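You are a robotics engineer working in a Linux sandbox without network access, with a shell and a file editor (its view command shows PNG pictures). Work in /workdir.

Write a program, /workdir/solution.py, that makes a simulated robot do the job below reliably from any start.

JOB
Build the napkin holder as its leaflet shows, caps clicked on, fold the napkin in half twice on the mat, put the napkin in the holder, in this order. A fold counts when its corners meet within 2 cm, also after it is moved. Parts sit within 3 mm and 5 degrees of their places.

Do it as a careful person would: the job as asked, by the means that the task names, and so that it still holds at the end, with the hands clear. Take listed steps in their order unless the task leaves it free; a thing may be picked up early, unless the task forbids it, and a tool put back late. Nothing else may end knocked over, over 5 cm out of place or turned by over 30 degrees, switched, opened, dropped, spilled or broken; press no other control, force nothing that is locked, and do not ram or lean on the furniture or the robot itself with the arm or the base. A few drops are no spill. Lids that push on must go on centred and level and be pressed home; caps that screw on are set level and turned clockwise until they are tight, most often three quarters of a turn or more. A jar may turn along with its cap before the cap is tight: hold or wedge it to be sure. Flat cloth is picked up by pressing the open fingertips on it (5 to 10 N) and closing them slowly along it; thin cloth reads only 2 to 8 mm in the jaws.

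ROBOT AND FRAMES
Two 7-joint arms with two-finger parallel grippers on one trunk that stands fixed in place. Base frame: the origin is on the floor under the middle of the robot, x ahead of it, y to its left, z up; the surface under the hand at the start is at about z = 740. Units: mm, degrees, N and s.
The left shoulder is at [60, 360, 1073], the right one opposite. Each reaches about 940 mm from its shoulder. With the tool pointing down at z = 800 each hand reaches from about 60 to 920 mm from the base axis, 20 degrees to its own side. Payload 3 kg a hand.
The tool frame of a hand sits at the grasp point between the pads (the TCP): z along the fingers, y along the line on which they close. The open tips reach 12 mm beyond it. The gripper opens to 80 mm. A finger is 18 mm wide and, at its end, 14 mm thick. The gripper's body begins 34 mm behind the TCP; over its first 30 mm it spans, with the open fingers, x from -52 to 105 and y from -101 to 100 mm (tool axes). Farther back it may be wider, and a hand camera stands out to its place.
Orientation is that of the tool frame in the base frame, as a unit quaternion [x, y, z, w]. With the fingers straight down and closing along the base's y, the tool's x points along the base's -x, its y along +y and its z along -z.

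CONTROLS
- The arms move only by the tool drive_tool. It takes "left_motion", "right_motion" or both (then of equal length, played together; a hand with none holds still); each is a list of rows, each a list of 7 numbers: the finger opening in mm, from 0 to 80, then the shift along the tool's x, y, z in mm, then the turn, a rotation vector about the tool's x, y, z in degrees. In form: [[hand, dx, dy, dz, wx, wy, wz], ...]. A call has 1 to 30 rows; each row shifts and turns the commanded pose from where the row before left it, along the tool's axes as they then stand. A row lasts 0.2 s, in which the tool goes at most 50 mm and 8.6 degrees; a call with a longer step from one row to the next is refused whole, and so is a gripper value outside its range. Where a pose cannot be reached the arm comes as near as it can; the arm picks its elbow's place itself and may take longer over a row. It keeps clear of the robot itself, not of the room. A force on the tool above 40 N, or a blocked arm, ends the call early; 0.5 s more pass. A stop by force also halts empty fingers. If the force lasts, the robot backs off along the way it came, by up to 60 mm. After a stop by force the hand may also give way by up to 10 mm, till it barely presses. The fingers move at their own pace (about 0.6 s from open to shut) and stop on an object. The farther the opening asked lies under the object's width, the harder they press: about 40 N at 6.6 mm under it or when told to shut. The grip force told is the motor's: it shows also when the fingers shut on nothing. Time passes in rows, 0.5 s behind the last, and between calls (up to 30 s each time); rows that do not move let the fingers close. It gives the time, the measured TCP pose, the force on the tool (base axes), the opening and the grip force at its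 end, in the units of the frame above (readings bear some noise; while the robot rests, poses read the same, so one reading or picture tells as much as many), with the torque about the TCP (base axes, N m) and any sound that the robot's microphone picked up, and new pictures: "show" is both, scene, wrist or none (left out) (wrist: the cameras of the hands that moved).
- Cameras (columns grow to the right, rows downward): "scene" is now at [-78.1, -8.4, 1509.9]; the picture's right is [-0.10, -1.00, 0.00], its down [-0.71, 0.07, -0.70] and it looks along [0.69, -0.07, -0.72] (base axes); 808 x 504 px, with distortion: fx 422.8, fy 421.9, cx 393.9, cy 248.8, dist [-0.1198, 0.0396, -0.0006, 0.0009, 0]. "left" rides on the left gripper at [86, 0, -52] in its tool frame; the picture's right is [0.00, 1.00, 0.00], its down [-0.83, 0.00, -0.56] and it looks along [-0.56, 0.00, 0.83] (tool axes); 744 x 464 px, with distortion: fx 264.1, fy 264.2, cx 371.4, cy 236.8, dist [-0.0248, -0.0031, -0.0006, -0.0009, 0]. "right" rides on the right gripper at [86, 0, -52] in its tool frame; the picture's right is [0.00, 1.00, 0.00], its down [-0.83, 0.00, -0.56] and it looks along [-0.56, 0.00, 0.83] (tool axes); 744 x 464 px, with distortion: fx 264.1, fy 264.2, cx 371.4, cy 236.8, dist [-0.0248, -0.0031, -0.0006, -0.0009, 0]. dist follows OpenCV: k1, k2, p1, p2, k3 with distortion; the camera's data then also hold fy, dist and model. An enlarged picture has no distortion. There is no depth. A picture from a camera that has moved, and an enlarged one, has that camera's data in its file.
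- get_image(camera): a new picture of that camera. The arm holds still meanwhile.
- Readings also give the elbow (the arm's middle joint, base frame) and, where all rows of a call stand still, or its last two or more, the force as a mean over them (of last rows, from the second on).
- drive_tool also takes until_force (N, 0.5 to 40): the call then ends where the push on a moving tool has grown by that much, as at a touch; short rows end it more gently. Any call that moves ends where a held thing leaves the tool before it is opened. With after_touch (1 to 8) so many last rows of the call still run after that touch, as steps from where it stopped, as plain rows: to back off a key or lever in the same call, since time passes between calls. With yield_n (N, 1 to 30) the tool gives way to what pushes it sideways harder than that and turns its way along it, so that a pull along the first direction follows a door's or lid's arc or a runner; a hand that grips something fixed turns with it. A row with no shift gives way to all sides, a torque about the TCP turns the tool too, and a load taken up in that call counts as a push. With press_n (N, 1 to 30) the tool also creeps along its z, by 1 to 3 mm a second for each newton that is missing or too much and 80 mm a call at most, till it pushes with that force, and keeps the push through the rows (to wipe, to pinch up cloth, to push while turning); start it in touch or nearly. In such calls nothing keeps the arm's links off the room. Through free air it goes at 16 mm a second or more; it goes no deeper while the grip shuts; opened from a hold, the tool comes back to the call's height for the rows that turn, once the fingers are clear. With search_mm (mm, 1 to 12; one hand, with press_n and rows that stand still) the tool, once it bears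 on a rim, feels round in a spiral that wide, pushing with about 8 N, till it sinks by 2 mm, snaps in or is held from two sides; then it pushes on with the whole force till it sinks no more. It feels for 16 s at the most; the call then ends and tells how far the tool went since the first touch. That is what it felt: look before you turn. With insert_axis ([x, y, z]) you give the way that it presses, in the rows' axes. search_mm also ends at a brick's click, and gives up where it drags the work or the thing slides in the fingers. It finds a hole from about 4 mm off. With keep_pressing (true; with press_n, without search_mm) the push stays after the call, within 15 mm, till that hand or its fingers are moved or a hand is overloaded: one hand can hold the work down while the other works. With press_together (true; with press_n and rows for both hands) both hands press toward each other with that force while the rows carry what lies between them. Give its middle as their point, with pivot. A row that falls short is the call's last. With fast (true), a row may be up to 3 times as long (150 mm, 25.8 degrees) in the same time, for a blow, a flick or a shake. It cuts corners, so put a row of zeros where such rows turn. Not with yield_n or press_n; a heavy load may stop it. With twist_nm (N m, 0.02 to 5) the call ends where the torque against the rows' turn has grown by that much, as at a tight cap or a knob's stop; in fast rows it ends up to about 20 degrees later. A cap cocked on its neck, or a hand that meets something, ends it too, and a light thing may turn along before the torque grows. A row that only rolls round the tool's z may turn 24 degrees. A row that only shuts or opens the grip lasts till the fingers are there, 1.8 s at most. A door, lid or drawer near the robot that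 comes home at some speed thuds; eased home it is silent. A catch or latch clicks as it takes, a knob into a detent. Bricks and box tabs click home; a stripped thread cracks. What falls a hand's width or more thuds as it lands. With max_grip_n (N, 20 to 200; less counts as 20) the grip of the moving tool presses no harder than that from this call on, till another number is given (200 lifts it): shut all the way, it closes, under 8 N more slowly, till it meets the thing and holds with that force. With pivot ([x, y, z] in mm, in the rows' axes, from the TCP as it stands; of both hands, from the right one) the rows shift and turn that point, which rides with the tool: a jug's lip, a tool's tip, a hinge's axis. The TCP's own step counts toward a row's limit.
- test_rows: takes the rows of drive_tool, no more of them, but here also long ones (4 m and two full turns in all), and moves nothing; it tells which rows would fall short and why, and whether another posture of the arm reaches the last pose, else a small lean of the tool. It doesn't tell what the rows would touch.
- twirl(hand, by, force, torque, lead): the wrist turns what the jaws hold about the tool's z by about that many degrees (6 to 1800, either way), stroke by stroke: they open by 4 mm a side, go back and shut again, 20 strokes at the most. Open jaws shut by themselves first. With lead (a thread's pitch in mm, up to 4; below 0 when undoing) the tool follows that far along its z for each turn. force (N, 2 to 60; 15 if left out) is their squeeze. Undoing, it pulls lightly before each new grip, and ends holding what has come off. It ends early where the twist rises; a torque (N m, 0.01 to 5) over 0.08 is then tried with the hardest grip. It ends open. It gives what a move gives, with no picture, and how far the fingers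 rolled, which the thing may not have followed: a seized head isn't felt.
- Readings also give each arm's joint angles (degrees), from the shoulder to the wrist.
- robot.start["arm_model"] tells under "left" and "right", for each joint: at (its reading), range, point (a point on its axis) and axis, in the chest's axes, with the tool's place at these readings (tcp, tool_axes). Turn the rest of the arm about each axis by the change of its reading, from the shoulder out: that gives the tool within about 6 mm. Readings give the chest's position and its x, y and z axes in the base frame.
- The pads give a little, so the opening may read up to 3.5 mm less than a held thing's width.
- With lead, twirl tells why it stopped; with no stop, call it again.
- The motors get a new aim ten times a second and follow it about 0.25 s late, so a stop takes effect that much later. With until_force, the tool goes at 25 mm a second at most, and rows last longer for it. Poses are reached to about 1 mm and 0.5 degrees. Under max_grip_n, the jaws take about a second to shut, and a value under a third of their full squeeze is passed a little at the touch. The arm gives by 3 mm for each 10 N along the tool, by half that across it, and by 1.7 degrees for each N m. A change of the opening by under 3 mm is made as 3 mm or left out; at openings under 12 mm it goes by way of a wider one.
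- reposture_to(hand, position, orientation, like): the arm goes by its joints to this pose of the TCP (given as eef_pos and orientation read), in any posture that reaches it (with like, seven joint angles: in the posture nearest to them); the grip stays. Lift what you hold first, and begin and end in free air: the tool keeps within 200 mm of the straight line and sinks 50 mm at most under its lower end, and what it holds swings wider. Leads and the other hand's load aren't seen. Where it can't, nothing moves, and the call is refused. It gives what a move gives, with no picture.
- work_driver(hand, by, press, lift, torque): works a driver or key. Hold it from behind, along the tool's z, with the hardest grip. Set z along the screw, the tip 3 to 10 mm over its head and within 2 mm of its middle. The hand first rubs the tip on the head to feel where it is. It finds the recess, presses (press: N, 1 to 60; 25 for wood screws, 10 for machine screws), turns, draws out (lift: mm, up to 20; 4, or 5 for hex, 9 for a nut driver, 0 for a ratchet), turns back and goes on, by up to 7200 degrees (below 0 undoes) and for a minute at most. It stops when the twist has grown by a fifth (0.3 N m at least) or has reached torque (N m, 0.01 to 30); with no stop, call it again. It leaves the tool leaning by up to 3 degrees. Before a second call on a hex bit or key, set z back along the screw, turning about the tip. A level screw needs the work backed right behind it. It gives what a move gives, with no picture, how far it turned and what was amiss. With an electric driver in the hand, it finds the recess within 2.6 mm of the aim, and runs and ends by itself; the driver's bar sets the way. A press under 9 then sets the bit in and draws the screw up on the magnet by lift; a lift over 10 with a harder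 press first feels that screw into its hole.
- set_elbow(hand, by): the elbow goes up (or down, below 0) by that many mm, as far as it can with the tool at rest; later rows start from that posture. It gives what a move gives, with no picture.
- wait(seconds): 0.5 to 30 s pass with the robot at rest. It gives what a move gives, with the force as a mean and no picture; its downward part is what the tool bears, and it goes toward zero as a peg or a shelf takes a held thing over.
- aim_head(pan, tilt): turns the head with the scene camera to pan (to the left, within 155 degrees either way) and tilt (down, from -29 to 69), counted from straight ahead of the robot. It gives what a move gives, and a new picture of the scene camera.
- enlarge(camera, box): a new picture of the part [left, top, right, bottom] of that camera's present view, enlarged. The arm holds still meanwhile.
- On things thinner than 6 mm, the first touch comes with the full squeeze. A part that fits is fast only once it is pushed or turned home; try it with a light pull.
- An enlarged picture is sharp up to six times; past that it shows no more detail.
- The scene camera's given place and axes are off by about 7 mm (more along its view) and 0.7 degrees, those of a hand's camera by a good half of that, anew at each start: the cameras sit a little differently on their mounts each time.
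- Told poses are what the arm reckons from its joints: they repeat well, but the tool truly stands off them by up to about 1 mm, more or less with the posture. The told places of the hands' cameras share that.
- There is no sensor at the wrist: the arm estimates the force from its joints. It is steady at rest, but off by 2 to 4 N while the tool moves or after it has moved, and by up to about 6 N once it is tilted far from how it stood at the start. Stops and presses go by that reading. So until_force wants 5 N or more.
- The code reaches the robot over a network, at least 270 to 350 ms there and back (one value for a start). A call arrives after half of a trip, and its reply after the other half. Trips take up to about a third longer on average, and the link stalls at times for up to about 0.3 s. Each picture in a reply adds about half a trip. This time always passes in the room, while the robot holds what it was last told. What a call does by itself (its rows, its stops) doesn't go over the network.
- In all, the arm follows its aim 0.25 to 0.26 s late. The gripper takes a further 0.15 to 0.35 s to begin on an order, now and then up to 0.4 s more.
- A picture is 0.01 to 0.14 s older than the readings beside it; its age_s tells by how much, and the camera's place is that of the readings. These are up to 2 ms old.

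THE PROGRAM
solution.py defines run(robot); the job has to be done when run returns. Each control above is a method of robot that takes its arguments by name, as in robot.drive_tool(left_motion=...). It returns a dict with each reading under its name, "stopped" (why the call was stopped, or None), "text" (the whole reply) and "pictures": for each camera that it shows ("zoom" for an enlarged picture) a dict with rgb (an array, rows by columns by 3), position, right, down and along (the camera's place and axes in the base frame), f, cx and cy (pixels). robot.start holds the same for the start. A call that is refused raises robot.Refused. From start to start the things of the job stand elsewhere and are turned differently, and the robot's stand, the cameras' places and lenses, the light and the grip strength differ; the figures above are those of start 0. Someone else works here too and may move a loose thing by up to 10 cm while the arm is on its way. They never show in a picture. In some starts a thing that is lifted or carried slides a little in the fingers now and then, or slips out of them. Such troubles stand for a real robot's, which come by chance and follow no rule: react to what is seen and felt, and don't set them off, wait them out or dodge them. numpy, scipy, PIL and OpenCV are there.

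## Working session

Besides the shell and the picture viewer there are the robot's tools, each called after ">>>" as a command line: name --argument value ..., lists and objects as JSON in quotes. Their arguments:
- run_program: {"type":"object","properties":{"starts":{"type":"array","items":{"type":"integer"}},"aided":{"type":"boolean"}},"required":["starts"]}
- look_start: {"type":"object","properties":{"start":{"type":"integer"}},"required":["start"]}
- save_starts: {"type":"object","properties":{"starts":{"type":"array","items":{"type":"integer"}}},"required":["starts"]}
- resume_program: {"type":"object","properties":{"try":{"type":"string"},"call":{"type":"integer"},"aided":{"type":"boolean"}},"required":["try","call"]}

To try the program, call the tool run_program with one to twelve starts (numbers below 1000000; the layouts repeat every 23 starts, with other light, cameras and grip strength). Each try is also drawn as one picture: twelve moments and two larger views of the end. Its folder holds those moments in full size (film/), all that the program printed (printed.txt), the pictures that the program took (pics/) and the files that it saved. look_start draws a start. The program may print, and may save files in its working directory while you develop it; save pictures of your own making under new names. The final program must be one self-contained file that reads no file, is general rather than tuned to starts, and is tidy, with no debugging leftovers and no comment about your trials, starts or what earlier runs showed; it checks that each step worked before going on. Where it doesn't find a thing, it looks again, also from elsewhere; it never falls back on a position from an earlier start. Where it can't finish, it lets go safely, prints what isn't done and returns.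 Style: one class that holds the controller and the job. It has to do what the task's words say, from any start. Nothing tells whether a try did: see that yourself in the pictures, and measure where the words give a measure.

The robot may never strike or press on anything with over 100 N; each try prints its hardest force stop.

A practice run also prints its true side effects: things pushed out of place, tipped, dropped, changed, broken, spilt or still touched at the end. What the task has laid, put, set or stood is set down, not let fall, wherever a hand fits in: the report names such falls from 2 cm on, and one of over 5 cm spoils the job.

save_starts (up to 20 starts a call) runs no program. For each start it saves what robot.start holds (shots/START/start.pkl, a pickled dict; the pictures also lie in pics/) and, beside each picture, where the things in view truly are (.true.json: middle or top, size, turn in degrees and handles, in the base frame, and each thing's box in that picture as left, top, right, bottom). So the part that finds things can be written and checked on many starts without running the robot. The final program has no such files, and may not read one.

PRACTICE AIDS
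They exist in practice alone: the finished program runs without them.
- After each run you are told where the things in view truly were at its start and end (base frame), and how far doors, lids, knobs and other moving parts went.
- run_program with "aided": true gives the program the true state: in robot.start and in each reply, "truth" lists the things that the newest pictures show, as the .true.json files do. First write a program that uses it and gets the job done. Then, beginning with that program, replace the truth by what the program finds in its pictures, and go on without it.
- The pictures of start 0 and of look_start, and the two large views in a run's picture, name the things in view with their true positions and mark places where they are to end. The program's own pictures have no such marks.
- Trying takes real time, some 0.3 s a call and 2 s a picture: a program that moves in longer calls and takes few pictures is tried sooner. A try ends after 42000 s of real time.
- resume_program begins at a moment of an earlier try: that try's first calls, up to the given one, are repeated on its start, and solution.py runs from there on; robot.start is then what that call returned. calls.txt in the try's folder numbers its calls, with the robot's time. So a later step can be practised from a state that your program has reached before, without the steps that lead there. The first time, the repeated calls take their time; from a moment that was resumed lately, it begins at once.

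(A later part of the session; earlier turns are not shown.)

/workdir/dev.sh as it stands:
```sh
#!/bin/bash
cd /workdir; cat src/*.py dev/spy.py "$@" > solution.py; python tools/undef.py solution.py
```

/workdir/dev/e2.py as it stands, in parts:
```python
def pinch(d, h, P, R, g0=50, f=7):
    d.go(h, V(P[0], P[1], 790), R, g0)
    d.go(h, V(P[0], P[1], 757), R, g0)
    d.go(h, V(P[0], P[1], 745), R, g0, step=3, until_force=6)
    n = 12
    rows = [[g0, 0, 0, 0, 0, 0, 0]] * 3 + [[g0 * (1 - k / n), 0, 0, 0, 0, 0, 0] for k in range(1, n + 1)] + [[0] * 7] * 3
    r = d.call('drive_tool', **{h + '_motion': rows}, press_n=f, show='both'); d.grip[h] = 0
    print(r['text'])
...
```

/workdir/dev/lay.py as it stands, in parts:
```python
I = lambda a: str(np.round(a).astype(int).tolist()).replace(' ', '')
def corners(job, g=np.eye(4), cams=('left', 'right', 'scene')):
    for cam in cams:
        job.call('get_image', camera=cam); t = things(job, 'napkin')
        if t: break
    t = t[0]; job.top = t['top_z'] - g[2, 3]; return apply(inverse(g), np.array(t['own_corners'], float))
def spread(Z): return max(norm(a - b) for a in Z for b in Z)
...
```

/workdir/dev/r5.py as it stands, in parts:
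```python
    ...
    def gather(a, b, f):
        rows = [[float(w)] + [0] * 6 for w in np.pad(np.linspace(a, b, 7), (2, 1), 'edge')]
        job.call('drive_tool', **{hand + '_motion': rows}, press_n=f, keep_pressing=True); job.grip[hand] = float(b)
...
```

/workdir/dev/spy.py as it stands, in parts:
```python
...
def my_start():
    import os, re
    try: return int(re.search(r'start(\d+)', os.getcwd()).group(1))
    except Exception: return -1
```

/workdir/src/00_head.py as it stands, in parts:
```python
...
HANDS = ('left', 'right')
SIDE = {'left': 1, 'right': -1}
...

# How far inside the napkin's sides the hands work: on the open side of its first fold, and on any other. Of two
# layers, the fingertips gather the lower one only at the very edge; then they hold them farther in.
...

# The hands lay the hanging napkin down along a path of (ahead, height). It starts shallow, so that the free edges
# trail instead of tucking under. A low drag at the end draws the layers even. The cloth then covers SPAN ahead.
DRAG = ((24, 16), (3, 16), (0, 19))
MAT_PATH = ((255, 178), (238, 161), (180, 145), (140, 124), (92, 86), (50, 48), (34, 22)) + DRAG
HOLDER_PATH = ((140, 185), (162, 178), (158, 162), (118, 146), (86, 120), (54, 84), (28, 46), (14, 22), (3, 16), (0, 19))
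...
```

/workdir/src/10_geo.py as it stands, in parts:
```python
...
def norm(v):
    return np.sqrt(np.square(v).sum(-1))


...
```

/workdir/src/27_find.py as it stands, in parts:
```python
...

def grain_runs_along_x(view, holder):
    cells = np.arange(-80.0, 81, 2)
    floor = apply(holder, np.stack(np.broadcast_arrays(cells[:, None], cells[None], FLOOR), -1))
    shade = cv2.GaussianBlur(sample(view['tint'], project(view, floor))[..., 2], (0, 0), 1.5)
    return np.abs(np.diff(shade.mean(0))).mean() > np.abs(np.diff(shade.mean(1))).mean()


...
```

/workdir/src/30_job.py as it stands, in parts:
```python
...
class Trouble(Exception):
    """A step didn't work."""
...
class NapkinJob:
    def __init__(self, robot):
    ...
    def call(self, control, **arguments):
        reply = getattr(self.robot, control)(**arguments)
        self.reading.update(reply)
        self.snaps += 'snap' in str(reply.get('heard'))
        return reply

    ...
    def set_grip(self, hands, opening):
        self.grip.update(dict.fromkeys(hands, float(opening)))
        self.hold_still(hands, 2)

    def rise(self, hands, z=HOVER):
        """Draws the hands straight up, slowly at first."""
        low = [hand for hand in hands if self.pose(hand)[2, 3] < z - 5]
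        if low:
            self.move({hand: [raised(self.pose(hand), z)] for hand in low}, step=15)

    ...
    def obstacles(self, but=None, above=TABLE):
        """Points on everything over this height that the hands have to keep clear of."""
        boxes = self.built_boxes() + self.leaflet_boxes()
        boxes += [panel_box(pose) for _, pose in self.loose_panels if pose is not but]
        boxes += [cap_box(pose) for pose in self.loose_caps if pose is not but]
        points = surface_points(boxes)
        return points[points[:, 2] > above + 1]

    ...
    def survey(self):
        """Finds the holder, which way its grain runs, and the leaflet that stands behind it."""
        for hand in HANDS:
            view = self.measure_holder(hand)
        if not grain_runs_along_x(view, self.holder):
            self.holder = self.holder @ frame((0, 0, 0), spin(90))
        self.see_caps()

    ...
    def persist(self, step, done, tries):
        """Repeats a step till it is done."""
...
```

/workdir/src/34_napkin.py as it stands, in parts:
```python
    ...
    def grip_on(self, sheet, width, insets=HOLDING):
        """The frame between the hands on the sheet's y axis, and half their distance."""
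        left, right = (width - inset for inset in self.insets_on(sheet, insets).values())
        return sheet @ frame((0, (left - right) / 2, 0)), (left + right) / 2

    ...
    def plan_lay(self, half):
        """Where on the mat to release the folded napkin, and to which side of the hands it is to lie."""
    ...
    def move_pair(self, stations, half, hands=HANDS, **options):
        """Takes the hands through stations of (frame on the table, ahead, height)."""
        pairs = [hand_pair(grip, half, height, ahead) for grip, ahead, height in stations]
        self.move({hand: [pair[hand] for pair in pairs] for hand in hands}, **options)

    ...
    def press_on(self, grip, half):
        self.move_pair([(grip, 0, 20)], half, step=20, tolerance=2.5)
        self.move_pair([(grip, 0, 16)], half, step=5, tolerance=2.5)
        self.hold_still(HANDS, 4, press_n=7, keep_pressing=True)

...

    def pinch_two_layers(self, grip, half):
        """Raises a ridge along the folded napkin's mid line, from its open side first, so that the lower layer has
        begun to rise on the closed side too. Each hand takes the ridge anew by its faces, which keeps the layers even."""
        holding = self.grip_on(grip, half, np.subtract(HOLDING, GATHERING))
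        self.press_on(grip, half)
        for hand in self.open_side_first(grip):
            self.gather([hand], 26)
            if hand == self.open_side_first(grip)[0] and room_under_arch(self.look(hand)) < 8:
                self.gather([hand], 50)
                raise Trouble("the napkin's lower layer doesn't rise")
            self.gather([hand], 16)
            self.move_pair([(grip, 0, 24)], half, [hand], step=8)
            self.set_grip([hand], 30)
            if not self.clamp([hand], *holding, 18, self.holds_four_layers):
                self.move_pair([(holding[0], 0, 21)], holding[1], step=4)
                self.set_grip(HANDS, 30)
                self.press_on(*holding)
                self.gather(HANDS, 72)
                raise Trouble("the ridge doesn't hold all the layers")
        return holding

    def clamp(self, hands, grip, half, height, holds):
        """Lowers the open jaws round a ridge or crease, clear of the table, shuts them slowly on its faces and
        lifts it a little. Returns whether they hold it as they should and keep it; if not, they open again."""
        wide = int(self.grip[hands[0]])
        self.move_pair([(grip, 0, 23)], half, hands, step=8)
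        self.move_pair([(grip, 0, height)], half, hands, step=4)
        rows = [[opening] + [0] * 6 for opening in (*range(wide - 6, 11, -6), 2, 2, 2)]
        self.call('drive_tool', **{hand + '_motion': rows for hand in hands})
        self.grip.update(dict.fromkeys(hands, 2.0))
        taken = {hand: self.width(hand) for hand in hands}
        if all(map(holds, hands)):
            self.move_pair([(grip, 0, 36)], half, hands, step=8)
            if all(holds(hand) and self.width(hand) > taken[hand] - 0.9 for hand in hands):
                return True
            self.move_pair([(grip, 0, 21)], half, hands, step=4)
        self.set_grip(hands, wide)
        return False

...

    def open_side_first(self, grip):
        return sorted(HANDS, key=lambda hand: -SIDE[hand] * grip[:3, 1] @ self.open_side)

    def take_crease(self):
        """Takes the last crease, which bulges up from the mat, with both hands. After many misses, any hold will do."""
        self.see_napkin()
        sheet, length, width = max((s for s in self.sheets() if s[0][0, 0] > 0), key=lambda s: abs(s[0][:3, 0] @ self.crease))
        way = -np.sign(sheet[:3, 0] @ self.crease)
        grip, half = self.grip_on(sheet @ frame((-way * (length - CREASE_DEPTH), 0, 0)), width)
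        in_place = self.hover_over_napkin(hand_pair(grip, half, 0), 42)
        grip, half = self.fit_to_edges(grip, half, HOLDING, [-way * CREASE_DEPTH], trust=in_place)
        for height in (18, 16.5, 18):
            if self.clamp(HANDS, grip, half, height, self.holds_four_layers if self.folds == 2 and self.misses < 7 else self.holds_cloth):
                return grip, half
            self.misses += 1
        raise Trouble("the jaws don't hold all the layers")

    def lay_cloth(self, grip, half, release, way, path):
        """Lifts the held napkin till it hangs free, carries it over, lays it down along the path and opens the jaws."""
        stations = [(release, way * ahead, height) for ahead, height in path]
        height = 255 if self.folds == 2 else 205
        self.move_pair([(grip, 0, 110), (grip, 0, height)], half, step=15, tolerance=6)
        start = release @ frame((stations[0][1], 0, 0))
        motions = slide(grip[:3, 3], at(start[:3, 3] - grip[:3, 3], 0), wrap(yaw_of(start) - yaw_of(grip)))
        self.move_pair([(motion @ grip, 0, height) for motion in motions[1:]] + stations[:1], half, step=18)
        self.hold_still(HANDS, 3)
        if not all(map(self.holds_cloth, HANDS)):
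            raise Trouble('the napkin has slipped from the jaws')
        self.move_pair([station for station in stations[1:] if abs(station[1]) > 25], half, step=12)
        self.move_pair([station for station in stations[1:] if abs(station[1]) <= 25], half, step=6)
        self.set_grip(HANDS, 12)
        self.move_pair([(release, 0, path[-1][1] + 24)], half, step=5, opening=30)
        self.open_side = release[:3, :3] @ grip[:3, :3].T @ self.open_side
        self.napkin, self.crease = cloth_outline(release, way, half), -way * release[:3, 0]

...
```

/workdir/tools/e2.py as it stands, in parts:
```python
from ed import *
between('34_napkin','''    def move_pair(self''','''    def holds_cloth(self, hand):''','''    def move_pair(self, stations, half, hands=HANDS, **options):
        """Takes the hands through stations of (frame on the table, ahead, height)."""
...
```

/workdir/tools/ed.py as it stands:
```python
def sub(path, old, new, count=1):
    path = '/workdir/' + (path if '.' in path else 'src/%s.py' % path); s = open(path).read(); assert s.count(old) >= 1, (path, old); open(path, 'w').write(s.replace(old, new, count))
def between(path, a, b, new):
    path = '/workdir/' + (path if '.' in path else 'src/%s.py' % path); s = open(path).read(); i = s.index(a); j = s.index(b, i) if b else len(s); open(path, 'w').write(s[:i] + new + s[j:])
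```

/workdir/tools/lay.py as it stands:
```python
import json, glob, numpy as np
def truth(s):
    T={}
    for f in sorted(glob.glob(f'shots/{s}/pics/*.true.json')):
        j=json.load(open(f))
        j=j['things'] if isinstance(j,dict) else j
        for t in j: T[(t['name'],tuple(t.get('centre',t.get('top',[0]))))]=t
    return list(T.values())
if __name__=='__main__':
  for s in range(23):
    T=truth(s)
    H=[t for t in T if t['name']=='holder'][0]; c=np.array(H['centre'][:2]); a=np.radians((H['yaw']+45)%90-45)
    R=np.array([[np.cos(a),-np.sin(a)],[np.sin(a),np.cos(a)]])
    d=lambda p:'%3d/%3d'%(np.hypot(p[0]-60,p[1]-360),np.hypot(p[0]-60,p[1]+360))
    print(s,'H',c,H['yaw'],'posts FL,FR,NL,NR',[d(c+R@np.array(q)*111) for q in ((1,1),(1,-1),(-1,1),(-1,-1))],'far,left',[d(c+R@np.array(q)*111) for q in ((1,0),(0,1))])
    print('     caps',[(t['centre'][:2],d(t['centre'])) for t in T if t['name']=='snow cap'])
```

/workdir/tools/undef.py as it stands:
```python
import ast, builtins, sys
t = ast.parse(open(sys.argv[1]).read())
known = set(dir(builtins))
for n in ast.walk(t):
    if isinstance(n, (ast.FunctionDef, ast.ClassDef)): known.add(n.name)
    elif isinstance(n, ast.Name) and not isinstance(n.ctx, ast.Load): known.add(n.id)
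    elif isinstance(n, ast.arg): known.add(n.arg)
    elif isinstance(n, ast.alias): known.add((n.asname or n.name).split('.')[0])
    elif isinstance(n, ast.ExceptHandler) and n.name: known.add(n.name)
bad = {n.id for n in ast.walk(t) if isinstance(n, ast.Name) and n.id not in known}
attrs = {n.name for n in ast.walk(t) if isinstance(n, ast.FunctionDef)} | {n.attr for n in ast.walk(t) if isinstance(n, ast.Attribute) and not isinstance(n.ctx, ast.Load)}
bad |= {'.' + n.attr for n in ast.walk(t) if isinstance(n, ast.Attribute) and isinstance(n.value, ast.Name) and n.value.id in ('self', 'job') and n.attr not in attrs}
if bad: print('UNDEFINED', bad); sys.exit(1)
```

```bash
cd /workdir && cat tools/ed.py && cat src/30_job.py
```

```text
def sub(path, old, new, count=1):
    path = '/workdir/' + (path if '.' in path else 'src/%s.py' % path); s = open(path).read(); assert s.count(old) >= 1, (path, old); open(path, 'w').write(s.replace(old, new, count))
def between(path, a, b, new):
    path = '/workdir/' + (path if '.' in path else 'src/%s.py' % path); s = open(path).read(); i = s.index(a); j = s.index(b, i) if b else len(s); open(path, 'w').write(s[:i] + new + s[j:])


# ---------------------------------------------------------------- the job

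class Trouble(Exception):
    """A step didn't work."""


class Misfit(Trouble):
    """A part is still held, but doesn't sit in the fingers as it should or doesn't go in."""


class NapkinJob:
    def __init__(self, robot):
        self.robot = robot
        self.reading = dict(robot.start)
        self.grip = dict.fromkeys(HANDS, 80.0)
        self.mount = {}
        self.cast = dict.fromkeys(HANDS + ('scene',), np.zeros(2))
        self.holder = self.leaflet = self.rack = self.fallen_cap = self.mat = self.napkin = None
        self.seated, self.capped, self.clicked = set(), set(), set()
        self.loose_panels, self.loose_caps, self.doubts = [], [], []
        self.held, self.snaps = {}, 0
        self.folds, self.misses, self.stowed = 0, 0, False
        self.crease = self.open_side = np.zeros(3)

    # ------------------------------------------------------------ moving

    def call(self, control, **arguments):
        reply = getattr(self.robot, control)(**arguments)
        self.reading.update(reply)
        self.snaps += 'snap' in str(reply.get('heard'))
        return reply

    def pose(self, hand):
        return frame(self.reading[hand + '_eef_pos'], Rotation.from_quat(self.reading[hand + '_orientation']).as_matrix())

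    def width(self, hand):
        return self.reading[hand + '_width']

    def drive(self, ways, step=40.0, opening=None, **options):
        """Moves the hands in step with each other through their lists of poses, and the jaws to `opening` meanwhile."""
        points = {hand: [way_point(hand, self.pose(hand))] for hand in ways}
        count = 0
        for goals in zip(*ways.values()):
            legs = {hand: way_point(hand, goal) - points[hand][-1] for hand, goal in zip(ways, goals)}
            rows = 1 + int(max(max(norm(leg[:3]) / step, (abs(leg[3]) + norm(leg[4:])) / 8) for leg in legs.values()))
            for hand, leg in legs.items():
                points[hand] += [points[hand][-1] + leg * k / rows for k in range(1, rows + 1)]
            count += rows
        openings = {hand: np.linspace(self.grip[hand], self.grip[hand] if opening is None else opening, count + 1)[1:] for hand in ways}
        self.grip.update({hand: float(openings[hand][-1]) for hand in ways})
        for first in range(0, count, 30):
            motions = {hand + '_motion': motion_rows(points[hand][first:first + 31], openings[hand][first:]) for hand in ways}
            reply = self.call('drive_tool', **motions, **options)
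            if reply['stopped']:
                break
        return reply

    def move(self, ways, step=40.0, tolerance=4.0, **options):
        """Like drive, but the hands have to get there. Cloth that settles in the jaws doesn't stop them."""
        for _ in range(3):
            stopped = self.drive(ways, step, **options)['stopped']
            if stopped and (self.held or 'left the tool' not in stopped):
                raise Trouble(f'a move was stopped: {stopped}')
            misfits = np.max([[misfit(self.pose(hand), goal) for goal in way] for hand, way in ways.items()], axis=0)
            ways = {hand: way[misfits[:, 0].argmin() if stopped else -1:] for hand, way in ways.items()}
            if misfits[-1].max() < tolerance:
                return
        if np.any(misfits[-1] > (tolerance + 4, tolerance + 2)):
            raise Trouble('a hand fell short of its goal')

    def travel(self, goals, **options):
        """Takes the hands up, across and down to their goals."""
        ways = {}
        for hand, goal in goals.items():
            start = self.pose(hand)
            low = TRAVEL if norm(start[:2, 3] - goal[:2, 3]) > 30 or misfit(start, goal)[1] > 10 else 0
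            ways[hand] = [raised(start, max(start[2, 3], low)), raised(goal, max(goal[2, 3], low)), goal]
        self.move(ways, **options)

    def hold_still(self, hands, rows=1, **options):
        return self.call('drive_tool', **{hand + '_motion': [[self.grip[hand]] + [0] * 6] * rows for hand in hands}, **options)

    def set_grip(self, hands, opening):
        self.grip.update(dict.fromkeys(hands, float(opening)))
        self.hold_still(hands, 2)

    def rise(self, hands, z=HOVER):
        """Draws the hands straight up, slowly at first."""
        low = [hand for hand in hands if self.pose(hand)[2, 3] < z - 5]
        if low:
            self.move({hand: [raised(self.pose(hand), z)] for hand in low}, step=15)

    def swing_elbow(self, hand, swing):
        """Gives the arm a posture with the upper arm turned outward by about this angle; the tool ends where it is."""
        angles, pose = self.reading[hand + '_joint angles'], self.pose(hand)
        if angles[1] < 0 or not -20 < angles[2] - swing < 40:
            inward = -SIDE[hand] * bearing(pose[:3, 3] - shoulder(hand))
            like = (inward - 0.7 * swing, 35, swing, angles[3], -0.6 * swing, angles[5], twist(hand, pose) - 45 + 0.4 * swing)
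            with contextlib.suppress(self.robot.Refused):
                self.call('reposture_to', hand=hand, position=self.reading[hand + '_eef_pos'],
                          orientation=self.reading[hand + '_orientation'], like=[float(angle) for angle in like])

    def park(self, *hands):
        rests = {hand: tool((480, 700 * SIDE[hand], 1020), 0) for hand in hands}
        away = {hand: rest for hand, rest in rests.items() if misfit(self.pose(hand), rest)[0] > 20}
        if away:
            self.travel(away)
        for hand in away:
            self.swing_elbow(hand, 15)

    def make_room_for(self, hand):
        self.park(*(other for other in HANDS if other != hand))

    # ------------------------------------------------------------ looking

    def look(self, camera):
        picture = self.call('get_image', camera=camera)['pictures'][camera]
        tint = tints(picture['rgb'])
        self.cast[camera] = colour_cast(tint, self.cast[camera])
        tint[..., :2] -= self.cast[camera]
        view = dict(picture, tint=tint, smooth=cv2.GaussianBlur(np.float32(picture['rgb']), (0, 0), 0.6),
                    camera=nudged(camera_pose(picture), self.mount.get(camera, np.zeros(6))),
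                    covered=np.zeros(tint.shape[:2], np.float32))
        if camera == 'scene':
            return view
        view.update(tool=self.pose(camera), opening=self.width(camera))
        view = masked(view, moved_boxes(view['tool'], grown(hand_boxes(0)[6:7], 4)))
        view['body'] = view['covered']
        return masked(view, moved_boxes(view['tool'], grown(finger_boxes(view['opening']), 4)))

    def views(self, hand, point, yaw=0.0, heights=(930, 1060)):
        """Views of a place from above, then from higher up and from either side."""
        self.make_room_for(hand)
        for aside, z in [(0, z) for z in heights] + [(130, heights[-1]), (-130, heights[-1])]:
            place = at(point, z) + spin(yaw) @ (0.3 * (865 - z), aside, 0)
            self.travel({hand: within_reach(hand, tool(place, yaw))})
            yield self.look(hand)

    def overviews(self):
        """Views of the table from the head, with the hands out of the way."""
        self.park(*HANDS)
        for pan, tilt in ((0, 47), (-22, 50), (22, 50), (0, 60)):
            self.call('aim_head', pan=pan, tilt=tilt)
            yield self.look('scene')

    def track_holder(self, view, spans=(8, 8, 2, 0.4)):
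        """The holder's pose in this view if it is about where it was, else None."""
        pose, support = track(view, holder_outline(self.seated, self.capped), self.holder, spans, tilt=0.3)
        if support < 0.72:
            return None
        self.holder = levelled(pose, TABLE)
        return frame(pose[:3, 3], self.holder[:3, :3])

    def spot_holder(self, view):
        """Takes the holder's rough place from a view that shows it anywhere."""
        rough = find_holder(view)
        if rough is not None:
            before = 0 if self.holder is None else yaw_of(self.holder)
            self.holder = frame(rough[:3, 3], spin(before + wrap(yaw_of(rough) - before, 90)))
        return rough is not None

    def measure_holder(self, hand):
        """Looks at the holder from above; the first time, this also calibrates the hand's camera."""
        self.make_room_for(hand)
        for attempt in range(5):
            if self.holder is None or attempt in (2, 4):
                if not any(self.spot_holder(view) for view in self.overviews()):
                    break
            yaw = wrap(yaw_of(self.holder), 90)
            view = next(self.views(hand, self.holder[:3, 3], yaw, heights=(930 if attempt != 1 else 1000,)))
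            if hand in self.mount and self.track_holder(view, (8, 8, 2, 2)) is not None:
                return view
            if not self.spot_holder(view):
                continue
            if hand in self.mount:
                if self.track_holder(view, (20, 20, 2, 4)) is not None:
                    return view
                continue
            mount, pose, support = calibrate(view, self.holder, holder_outline(self.seated, self.capped))
            if support > 0.75 and norm(pose[:2, 3] - view['tool'][:2, 3]) < 180:
                self.mount[hand], self.holder = mount, levelled(pose, TABLE)
                return dict(view, camera=nudged(view['camera'], mount))
        raise Trouble("the holder isn't found")

    def built_boxes(self):
        """The holder with what is on it so far."""
        parts = [panel_box(slot_frame(side)) for side in self.seated] + [cap_box(cap_frame(k)) for k in self.capped]
        return moved_boxes(self.holder, holder_boxes() + parts)

    def leaflet_boxes(self):
        if self.leaflet is None:
            return []
        return [box(self.leaflet @ frame((-3, 0, 0), turn((0, 27, 0))), (0, 1), (-500, 400), (0, 200))]

    def obstacles(self, but=None, above=TABLE):
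        """Points on everything over this height that the hands have to keep clear of."""
        boxes = self.built_boxes() + self.leaflet_boxes()
        boxes += [panel_box(pose) for _, pose in self.loose_panels if pose is not but]
        boxes += [cap_box(pose) for pose in self.loose_caps if pose is not but]
        points = surface_points(boxes)
        return points[points[:, 2] > above + 1]

    def ground(self, place):
        """The point on the table or on the holder's floor at this place."""
        return at(place, TABLE + FLOOR * (np.abs(apply(inverse(self.holder), place)[:2]).max() < BASE_HALF))

    def survey(self):
        """Finds the holder, which way its grain runs, and the leaflet that stands behind it."""
        for hand in HANDS:
            view = self.measure_holder(hand)
        if not grain_runs_along_x(view, self.holder):
            self.holder = self.holder @ frame((0, 0, 0), spin(90))
        self.see_caps()

    def see_panels(self, view):
        """Lists the panels that stand in the rack, as this view shows them."""
        view = masked(view, grown(self.built_boxes(), 3) + self.leaflet_boxes())
        found = []
        for colour in ('blue', 'white'):
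            for rough in find_panels(view, colour, view['tool'][:2, 3], 260)[:5]:
                pose, support = track(view, panel_outline(), rough, (8, 3, 1, 2))
                doubted = any(norm(pose[:2, 3] - place[:2]) < 12 for place in self.doubts)
                if support > 0.85 and panel_colour(view, pose) == colour and not doubted:
                    found.append((colour, levelled(pose, TABLE + RACK_FLOOR)))
        self.loose_panels = found

    def panels_in_rack(self, colour, wanted):
        """Looks till it sees so many panels of this colour in the rack, and for the rack too if need be."""
        for attempt in range(2):
            if self.rack is None or attempt:
                near = self.holder[:2, 3] - (0, 200)
                spotted = (find_panels(masked(view, grown(self.built_boxes(), 25)), colour, near, (250, 300))
                           for view in self.overviews())
                self.rack = next((poses[0][:3, 3] for poses in spotted if poses), at(near, TABLE))
            for view in self.views('right', self.rack, heights=(910, 1000)):
                self.see_panels(view)
                panels = [pose for name, pose in self.loose_panels if name == colour]
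                if len(panels) >= wanted:
                    self.rack = np.mean([pose[:3, 3] for _, pose in self.loose_panels], axis=0)
                    return panels
        return panels

    def search(self):
        """For each of several places near the holder: the place, and views of it from all round."""
        for shift in ((0, -60, 0), (0, -260, 0), (-170, -100, 0), (0, 140, 0), (170, -100, 0)):
            place = self.holder[:3, 3] + shift
            yaws = bearing(place - shoulder('right')) + vec(-70, 45, 160)
            yield place, [next(self.views('right', place, yaw, heights=(1030,))) for yaw in yaws]

    def find_stray(self, colour):
        """The pose of a panel that is neither in the rack nor in its slots."""
        known = grown(self.built_boxes()[1:] + [panel_box(pose) for _, pose in self.loose_panels], 2)
        panels = (find_fallen_panel([masked(view, known) for view in views], colour, place) for place, views in self.search())
        return next((panel for panel in panels if panel is not None), None)

    def caps_in(self, view, middle, half, fallen=False):
        """The caps that stand on the table or on the holder's floor in this part of a view,
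        and if asked those that lie on their side."""
        view = masked(view, grown(self.built_boxes()[1:], 1))
        guesses = [(cap_outline, np.eye(4), 0, 0)] + [(lying_cap_outline, ON_ITS_SIDE, yaw, 15) for yaw in range(0, 360 * fallen, 30)]
        found = []
        for rough in find_caps(view, middle, half):
            fits = []
            for outline, posture, yaw, span in guesses:
                pose, support = track(view, outline, frame(self.ground(rough), spin(yaw)), (6, 6, 0.3, span))
                fits.append((support - 0.05 * bool(span), levelled(pose, self.ground(pose[:3, 3])[2]) @ posture))
            support, pose = max(fits, key=lambda pair: pair[0])
            if all(norm(rough[:2] - place[:2]) > 15 for place in self.doubts):
                found.append((support + stands_out_white(view, pose), pose))
        return distinct([pose for score, pose in sorted(found, key=lambda pair: -pair[0]) if score > 1.62], 15)

    def see_caps(self):
        """Lists the loose caps, and notes where the leaflet stands."""
        middle, wanted = self.holder[:3, 3] + (130, 0, 0), 4 - len(self.capped)
        self.loose_caps = []
        for view in self.views('right', middle, heights=(950, 1040)):
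            leaflet = find_leaflet(view, middle)
            self.leaflet = self.leaflet if leaflet is None else leaflet
            self.loose_caps = distinct(self.loose_caps + self.caps_in(view, middle[:2] - (50, 0), (280, 400)), 15)[:wanted]
            if len(self.loose_caps) == wanted and self.leaflet is not None:
                break
        if not self.loose_caps:
            caps = (cap for place, views in self.search() for view in views for cap in self.caps_in(view, place[:2], 240, fallen=True))
            self.loose_caps = [frame(self.ground(apply(cap, (0, 0, CAP_HIGH / 2)))) for cap in itertools.islice(caps, 1)]

    # ------------------------------------------------------------ handling parts

    def pick(self, hand, part, locate, grasp, opening, widths):
        """Takes the part that stands at this pose. `locate(view, pose)` gives its pose in a close view,
        `grasp` is the tool's pose on the part, and `widths` what the jaws should then read."""
        self.make_room_for(hand)
        self.grip[hand] = float(opening)
        for _ in range(4):
            self.travel({hand: raised(part @ grasp, HOVER)})
            part = locate(self.look(hand), part)
            if misfit(self.pose(hand), raised(part @ grasp, HOVER))[0] < 6:
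                break
        else:
            raise Trouble("the part doesn't stay where it is")
        goal = part @ grasp
        self.move({hand: [raised(goal, 822)]}, step=10, tolerance=1.5)
        self.move({hand: [goal]}, step=10, tolerance=1.5, until_force=9)
        self.take(hand, part, widths)
        self.rise([hand], 850)

    def take(self, hand, part, widths):
        """Shuts the jaws on the part at this pose, which should read between these widths."""
        opening, held = self.grip[hand], inverse(self.pose(hand)) @ part
        self.set_grip([hand], 0)
        if not widths[0] < self.width(hand) < widths[1]:
            self.set_grip([hand], opening)
            raise Trouble('the jaws missed the part')
        self.held[hand] = held

    def set_down(self, hand):
        """Lowers the held part till it bears on the middle of the holder's floor, askew to the walls. Returns its pose."""
        self.rise([hand], TRAVEL)
        grasp = inverse(self.held[hand])
        stances = [frame((0, 0, FLOOR), spin(side + skew)) @ grasp for side in range(0, 360, 90) for skew in (-25, 25)]
        stance = min(stances, key=lambda pose: strain(hand, self.holder @ pose) + misfit(self.pose(hand), self.holder @ pose)[1] / 100)
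        for _ in range(3):
            goal = self.holder @ stance
            self.travel({hand: shifted(goal, (0, 0, 100))})
            if self.track_holder(self.look(hand), (8, 8, 2, 2)) is None:
                self.measure_holder(hand)
            if misfit(goal, self.holder @ stance)[0] < 10:
                break
        self.move({hand: [shifted(goal, (0, 0, 45))]}, step=15)
        self.drive({hand: [shifted(goal, (0, 0, -8))]}, step=3, until_force=10)
        return goal @ self.held[hand]

    def line_up(self, hand, shape, above, locate_held=None):
        """Brings the held part to the pose `above` on the holder, by pictures that show both.
        Returns the holder's pose as the last picture shows it."""
        hover = 30
        for _ in range(10):
            self.travel({hand: shifted(self.holder @ above, (0, 0, hover)) @ inverse(self.held[hand])}, step=40 if hover else 12)
            view = self.look(hand)
            if locate_held:
                self.held[hand] = inverse(view['tool']) @ locate_held(view, view['tool'] @ self.held[hand])
            view = masked(view, grown([shape(view['tool'] @ self.held[hand])], 1))
            holder = self.track_holder(view) if hover else self.track_holder(view, (2.5, 2.5, 1, 0.2))
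            if holder is None:
                self.rise([hand], TRAVEL)
                self.measure_holder(hand)
                hover = 30
            elif hover:
                hover = 0
            else:
                return holder
        raise Misfit("the part can't be lined up with the holder")

    def settle(self, hand, goal, tolerance):
        """Corrects the tool till it stands this close to the goal, sideways."""
        for _ in range(6):
            if norm(self.pose(hand)[:2, 3] - goal[:2, 3]) < tolerance:
                break
            self.drive({hand: [goal]}, step=10)

    def loosen(self, hand, opening):
        """Takes the load off the tool, then opens the jaws."""
        for _ in range(4):
            push = self.reading[hand + '_contact_force'][2]
            if push < 5:
                break
            self.drive({hand: [shifted(self.pose(hand), (0, 0, 0.3 * push))]}, step=2)
        self.set_grip([hand], opening)
        del self.held[hand]

    def let_go(self, hand):
        self.loosen(hand, self.width(hand) + 14)
        self.rise([hand], 850)

    def free_hands(self):
        """Sets down whatever the hands still hold, and lifts them clear."""
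        for hand in list(self.held):
            try:
                if self.width(hand) > 3:
                    self.set_down(hand)
                    self.let_go(hand)
            except Trouble as trouble:
                print(trouble)
        self.held.clear()
        holding = list(filter(self.holds_cloth, HANDS))
        if holding:
            self.drive({hand: [raised(self.pose(hand), TABLE + 24)] for hand in holding}, step=12, until_force=10)
            self.set_grip(holding, 36)
        self.rise(HANDS, TRAVEL)

    def persist(self, step, done, tries):
        """Repeats a step till it is done."""
        for _ in range(tries):
            if done():
                return
            try:
                step()
            except (Trouble, self.robot.Refused) as trouble:
                print(trouble)
                self.free_hands()
        if not done():
            raise Trouble('a step failed again and again')
```

```bash
cd /workdir && sed -n 1,115p src/27_find.py
```

```text
# ---------------------------------------------------------------- finding things

def bar_kernel(length, width, yaw, step, offset=(0, 0), radius=None):
    """A filter that averages over a turned rectangle of a plan."""
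    cells = np.arange(-round((radius or length * 0.75) / step), round((radius or length * 0.75) / step) + 1) * step
    local = np.stack(np.broadcast_arrays(cells[:, None], cells[None]), -1) @ spin(yaw)[:2, :2] - offset
    weight = np.clip((vec(length, width) / 2 - np.abs(local)) / step + 0.5, 0, 1).prod(-1)
    return np.float32(weight / weight.sum())


def smooth(image, kernel):
    return cv2.filter2D(np.float32(image), -1, kernel, borderType=cv2.BORDER_CONSTANT)


def find_square(places, within, around, side, yaws, least):
    """The pose of the square on a plan that gathers most of one score within it and of another around it."""
    step, best = norm(places[1, 0] - places[0, 0]), (least, None)
    for yaw in yaws:
        inner, outer = (bar_kernel(size, size, yaw, step, radius=0.85 * side) for size in (side, side + 40))
        ring = np.maximum(outer - inner * outer.max() / inner.max(), 0)
        score = smooth(within, inner) + smooth(around, ring / ring.sum())
        index = np.unravel_index(score.argmax(), score.shape)
        best = max(best, (score[index], frame(at(places[index], TABLE), spin(yaw))), key=lambda pair: pair[0])
    return best[1]


def find_holder(view):
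    """The wooden square of the holder's base, roughly, or None."""
    places, tint, seen = plan(view, TABLE + FLOOR, (600, -100), (330, 620), 5)
    wood, ground = has_colour(tint, 'wood') & seen, has_colour(tint, 'table', 'mat') & seen
    return find_square(places, wood * 1.0 - ground, ground * 0.5 - wood, 2 * BASE_HALF, range(-45, 45, 3), 0.35)


def find_mat(view):
    """The mat, which the napkin may cover in part, or None."""
    places, tint, seen = plan(view, TABLE, (700, 200), (380, 560), 4)
    mat, table = has_colour(tint, 'mat') & seen, has_colour(tint, 'table') & seen
    return find_square(places, mat * 2.0 - table, table * 0.5 - mat, 2 * MAT_HALF, range(-6, 7, 2), 0.4)


def napkin_plan(view, middle, half):
    """The places of a plan of the view, which of them the napkin covers, and which of them are seen."""
    places, tint, seen = plan(view, TABLE + 2, middle, half, 1.5)
    labels, count = ndimage.label(ndimage.binary_opening(has_colour(tint, 'white', 'check', 'blue') & seen, iterations=3))
    checks = np.bincount(labels[has_colour(tint, 'check')], minlength=count + 2)[1:]
    return places, ndimage.binary_fill_holes(labels == 1 + checks.argmax()) & (checks.max() > 200), seen


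def sides_of(corners):
    return zip(corners, np.roll(corners, -1, 0))


def has_sides(corners, short, long):
    lengths = sorted(norm(b - a) for a, b in sides_of(corners))
    return np.abs(vec(*lengths) - (short, short, long, long)).max() < 20


def find_napkin(view, middle, half):
    """The four corners of the napkin's outline, counterclockwise, and the share of its rim that lies on
    straight sides between them. None if the view doesn't show all four sides."""
    places, cloth, seen = napkin_plan(view, middle, half)
    rim = places[cloth & ~ndimage.binary_erosion(cloth) & ndimage.binary_erosion(seen, iterations=6)]
    if len(rim) < 100:
        return None
    corners = np.c_[cv2.boxPoints(cv2.minAreaRect(np.float32(rim[:, :2]))), np.full(4, TABLE)]
    for tolerance in (25, 12, 6, 4):
        lines, straight = [], np.zeros(len(rim), bool)
        for a, b in sides_of(corners):
            along, aside, _ = apply(inverse(frame(a, spin(bearing(b - a)))), rim).T
            straight |= np.abs(aside) < tolerance
            near = rim[(np.abs(aside) < tolerance) & (along > tolerance) & (along < norm(b - a) - tolerance)]
            if len(near) < 15:
                return None
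            dx, dy, x, y = cv2.fitLine(np.float32(near[:, :2]), cv2.DIST_L1, 0, 0.01, 0.01).ravel()
            lines.append(np.cross((x, y, 1), (dx, dy, 0)))
        meetings = np.cross(np.roll(lines, 1, 0), lines)
        corners[:, :2] = meetings[:, :2] / meetings[:, 2:]
    return corners, straight.mean()


def napkin_lies_at(view, corners):
    """Whether each side of the napkin that lies near a hand's camera is where these corners put it."""
    places, cloth, seen = napkin_plan(view, corners.mean(0)[:2], 260)
    depths = np.array([(places - a) @ heading(bearing(b - a) + 90) for a, b in sides_of(corners)])
    depth = depths.min(0)
    local = apply(inverse(frame(at(view['tool'][:3, 3], TABLE), spin(yaw_of(view['tool'])))), places)
    band = seen & (np.abs(depth) > 7) & (np.abs(depth) < 19) & (norm(local) < 200) & (local[..., 0] > -90)
    sides = [band & (depths.argmin(0) == side) for side in range(4)]
    return all(np.mean(cloth[side] == (depth[side] > 0)) > 0.72 for side in sides if side.sum() > 500)


def cloth_at(view, place, xs, ys):
    """Whether the napkin shows at each point of a grid in a frame on the table. Where the view is covered,
    it is taken to lie on the frame's negative x side."""
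    pixels = project(view, apply(place, np.stack(np.broadcast_arrays(xs[:, None], ys[None], 1.5), -1)))
    return np.where(sample(view['covered'], pixels) > 0.5, xs[:, None] < 0, has_colour(sample(view['tint'], pixels), 'white', 'check', 'blue'))


def edge_offset(view, place, reach):
    """How far along a frame's x axis the napkin's edge lies, if it is within this reach. Else None."""
    xs = np.arange(reach, -reach, -0.5)
    cloth = cloth_at(view, place, xs, np.arange(-10, 11, 2))
    agreement = np.cumsum(1 - 2 * cloth, axis=0) + cloth.sum(0)
    clear = (agreement.max(0) > 0.85 * len(xs)) & cloth[-4] & ~cloth[4]
    return np.median(xs[agreement.argmax(0)][clear]) - 0.25 if clear.mean() > 0.5 else None


def room_under_arch(view):
    """How much of the table shows between the jaws under a raised edge of the napkin, in square mm."""
    under = frame(at(view['tool'][:3, 3], TABLE), spin(yaw_of(view['tool'])))
    return (~cloth_at(dict(view, covered=view['body']), under, np.arange(-14, -3, 0.5) + GATHERING[0], np.arange(-10, 10, 0.5))).sum() / 4
```

```bash
cd /workdir && cp -r src src_bak_ctx_a && cd tools && python3 - <<'E'
from ed import *
between('34_napkin', '    def pinch_two_layers', '    def clamp(', '''    def pinch_two_layers(self, grip, half):
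        """Raises a ridge along the folded napkin's mid line. Its closed side is lifted first, so that the lower layer
        rises on the open side too. Each hand takes the ridge anew by its faces, which keeps the layers even."""
        holding, width = self.grip_on(grip, half, np.subtract(HOLDING, GATHERING))
        first, second = sorted(HANDS, key=lambda hand: SIDE[hand] * grip[:3, 1] @ self.open_side)
        self.press_on(grip, half)
        for hand in (first, second):
            self.gather([hand], 26)
            self.gather([hand], 16)
            if hand == second:
                self.move_pair([(holding, 0, 26)], width, [first], step=8)
            self.move_pair([(grip, 0, 24)], half, [hand], step=8)
            self.set_grip([hand], 30)
            if not self.clamp([hand], holding, width, 18, self.holds_four_layers):
                self.smooth_ridge(holding, width)
                raise Trouble("the ridge doesn't hold all the layers")
            if hand == first:
                self.move_pair([(holding, 0, 65)], width - 5, [first], step=8)
        return holding, width

    def smooth_ridge(self, grip, half):
        self.move_pair([(grip, 0, 21)], half, step=4)
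        self.set_grip(HANDS, 30)
        self.press_on(grip, half)
        self.gather(HANDS, 72)

''')
between('34_napkin', '    def open_side_first', '    def take_crease', '')
between('27_find', 'def room_under_arch', 'def grain_runs', '')
sub('34_napkin', '''        height = 255 if self.folds == 2 else 205
        self.move_pair([(grip, 0, 110), (grip, 0, height)], half, step=15, tolerance=6)''', '''        height, half = 255 if self.folds == 2 else 205, half + TAUT * bool(self.folds)
        self.move_pair([(grip, 0, 110), (grip, 0, height)], half, step=15, tolerance=6)''')
between('00_head', "# How far inside the napkin's", "\n# The hands lay", '''# How far inside the napkin's sides the hands gather two layers, and hold the cloth: on the open side of its first
# fold, and on any other. Each hand then draws a crease of several layers outward by TAUT.
GATHERING, HOLDING, TAUT = (9.0, 13.0), (12.0, 17.0), 3.0
NAPKIN, CREASE_DEPTH = 336.0, 11.0
''')
E
cd .. && cat > dev/s5.py <<'E'
def main(job):
    s = my_start(); out = []; job.survey(); obstacles = job.obstacles
    def obs(*a, **k):
        keep = job.seated, job.capped; job.seated = job.capped = {0, 1, 2, 3}
        r = obstacles(*a, **k); job.seated, job.capped = keep; return r
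    job.obstacles = obs; lay = job.lay_cloth; pinch = job.pinch_two_layers; clamp = job.clamp; gather = job.gather
    W = lambda hs=HANDS: '/'.join('%.1f,%d' % (job.width(h), job.reading[h + '_finger_force']) for h in hs)
    def ti(self, *a): Exception.__init__(self, *a); out.append('!%s#%d' % (a[0][4:20], len(_LOG)))
    Trouble.__init__ = ti
    def gather2(hands, opening):
        gather(hands, opening)
        if len(hands) == 1 and opening == 26: job.call('enlarge', camera=hands[0], box=[282, 285, 462, 410])
    job.gather = gather2
    def pinch2(grip, half):
        n = len(_LOG); G, H = pinch(grip, half); cl = min(HANDS, key=lambda hand: SIDE[hand] * grip[:3, 1] @ job.open_side); out.append('P@%d' % n)
        if s % 2:
            out.append('RE(%s)' % W([cl])); job.move_pair([(G, 0, 22)], H, [cl], step=6); job.set_grip([cl], 30)
            if not job.clamp([cl], G, H, 18, job.holds_four_layers): job.smooth_ridge(G, H); raise Trouble('the reclamp')
        return G, H
    job.pinch_two_layers = pinch2
    def lay2(grip, half, release, way, path):
        w = W(); lay(grip, half, release, way, path); job.rise(HANDS, 870); Z = corners(job, release)
        D = sorted(norm(a - b) for a, b in itertools.combinations(Z, 2))
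        out.append('(%s) e%d%s' % (w, spread(Z), I(Z[:, 0] * way - 150)) if job.folds else 'f%d' % D[1])
    job.lay_cloth = lay2
    try:
        job.persist(job.fold, lambda: job.folds == 2, 10)
        for path in (MAT_PATH, HOLDER_PATH):
            done = []
            def again(): grip, half = job.take_crease(); job.lay_cloth(grip, half, *job.plan_lay(half), path); done.append(1)
            job.persist(again, lambda: done, 3)
    except Trouble: pass
    finally: open('summary.txt', 'w').write(' '.join(out))
E
./dev.sh dev/lay.py dev/s5.py
```

```text
(no output)
```

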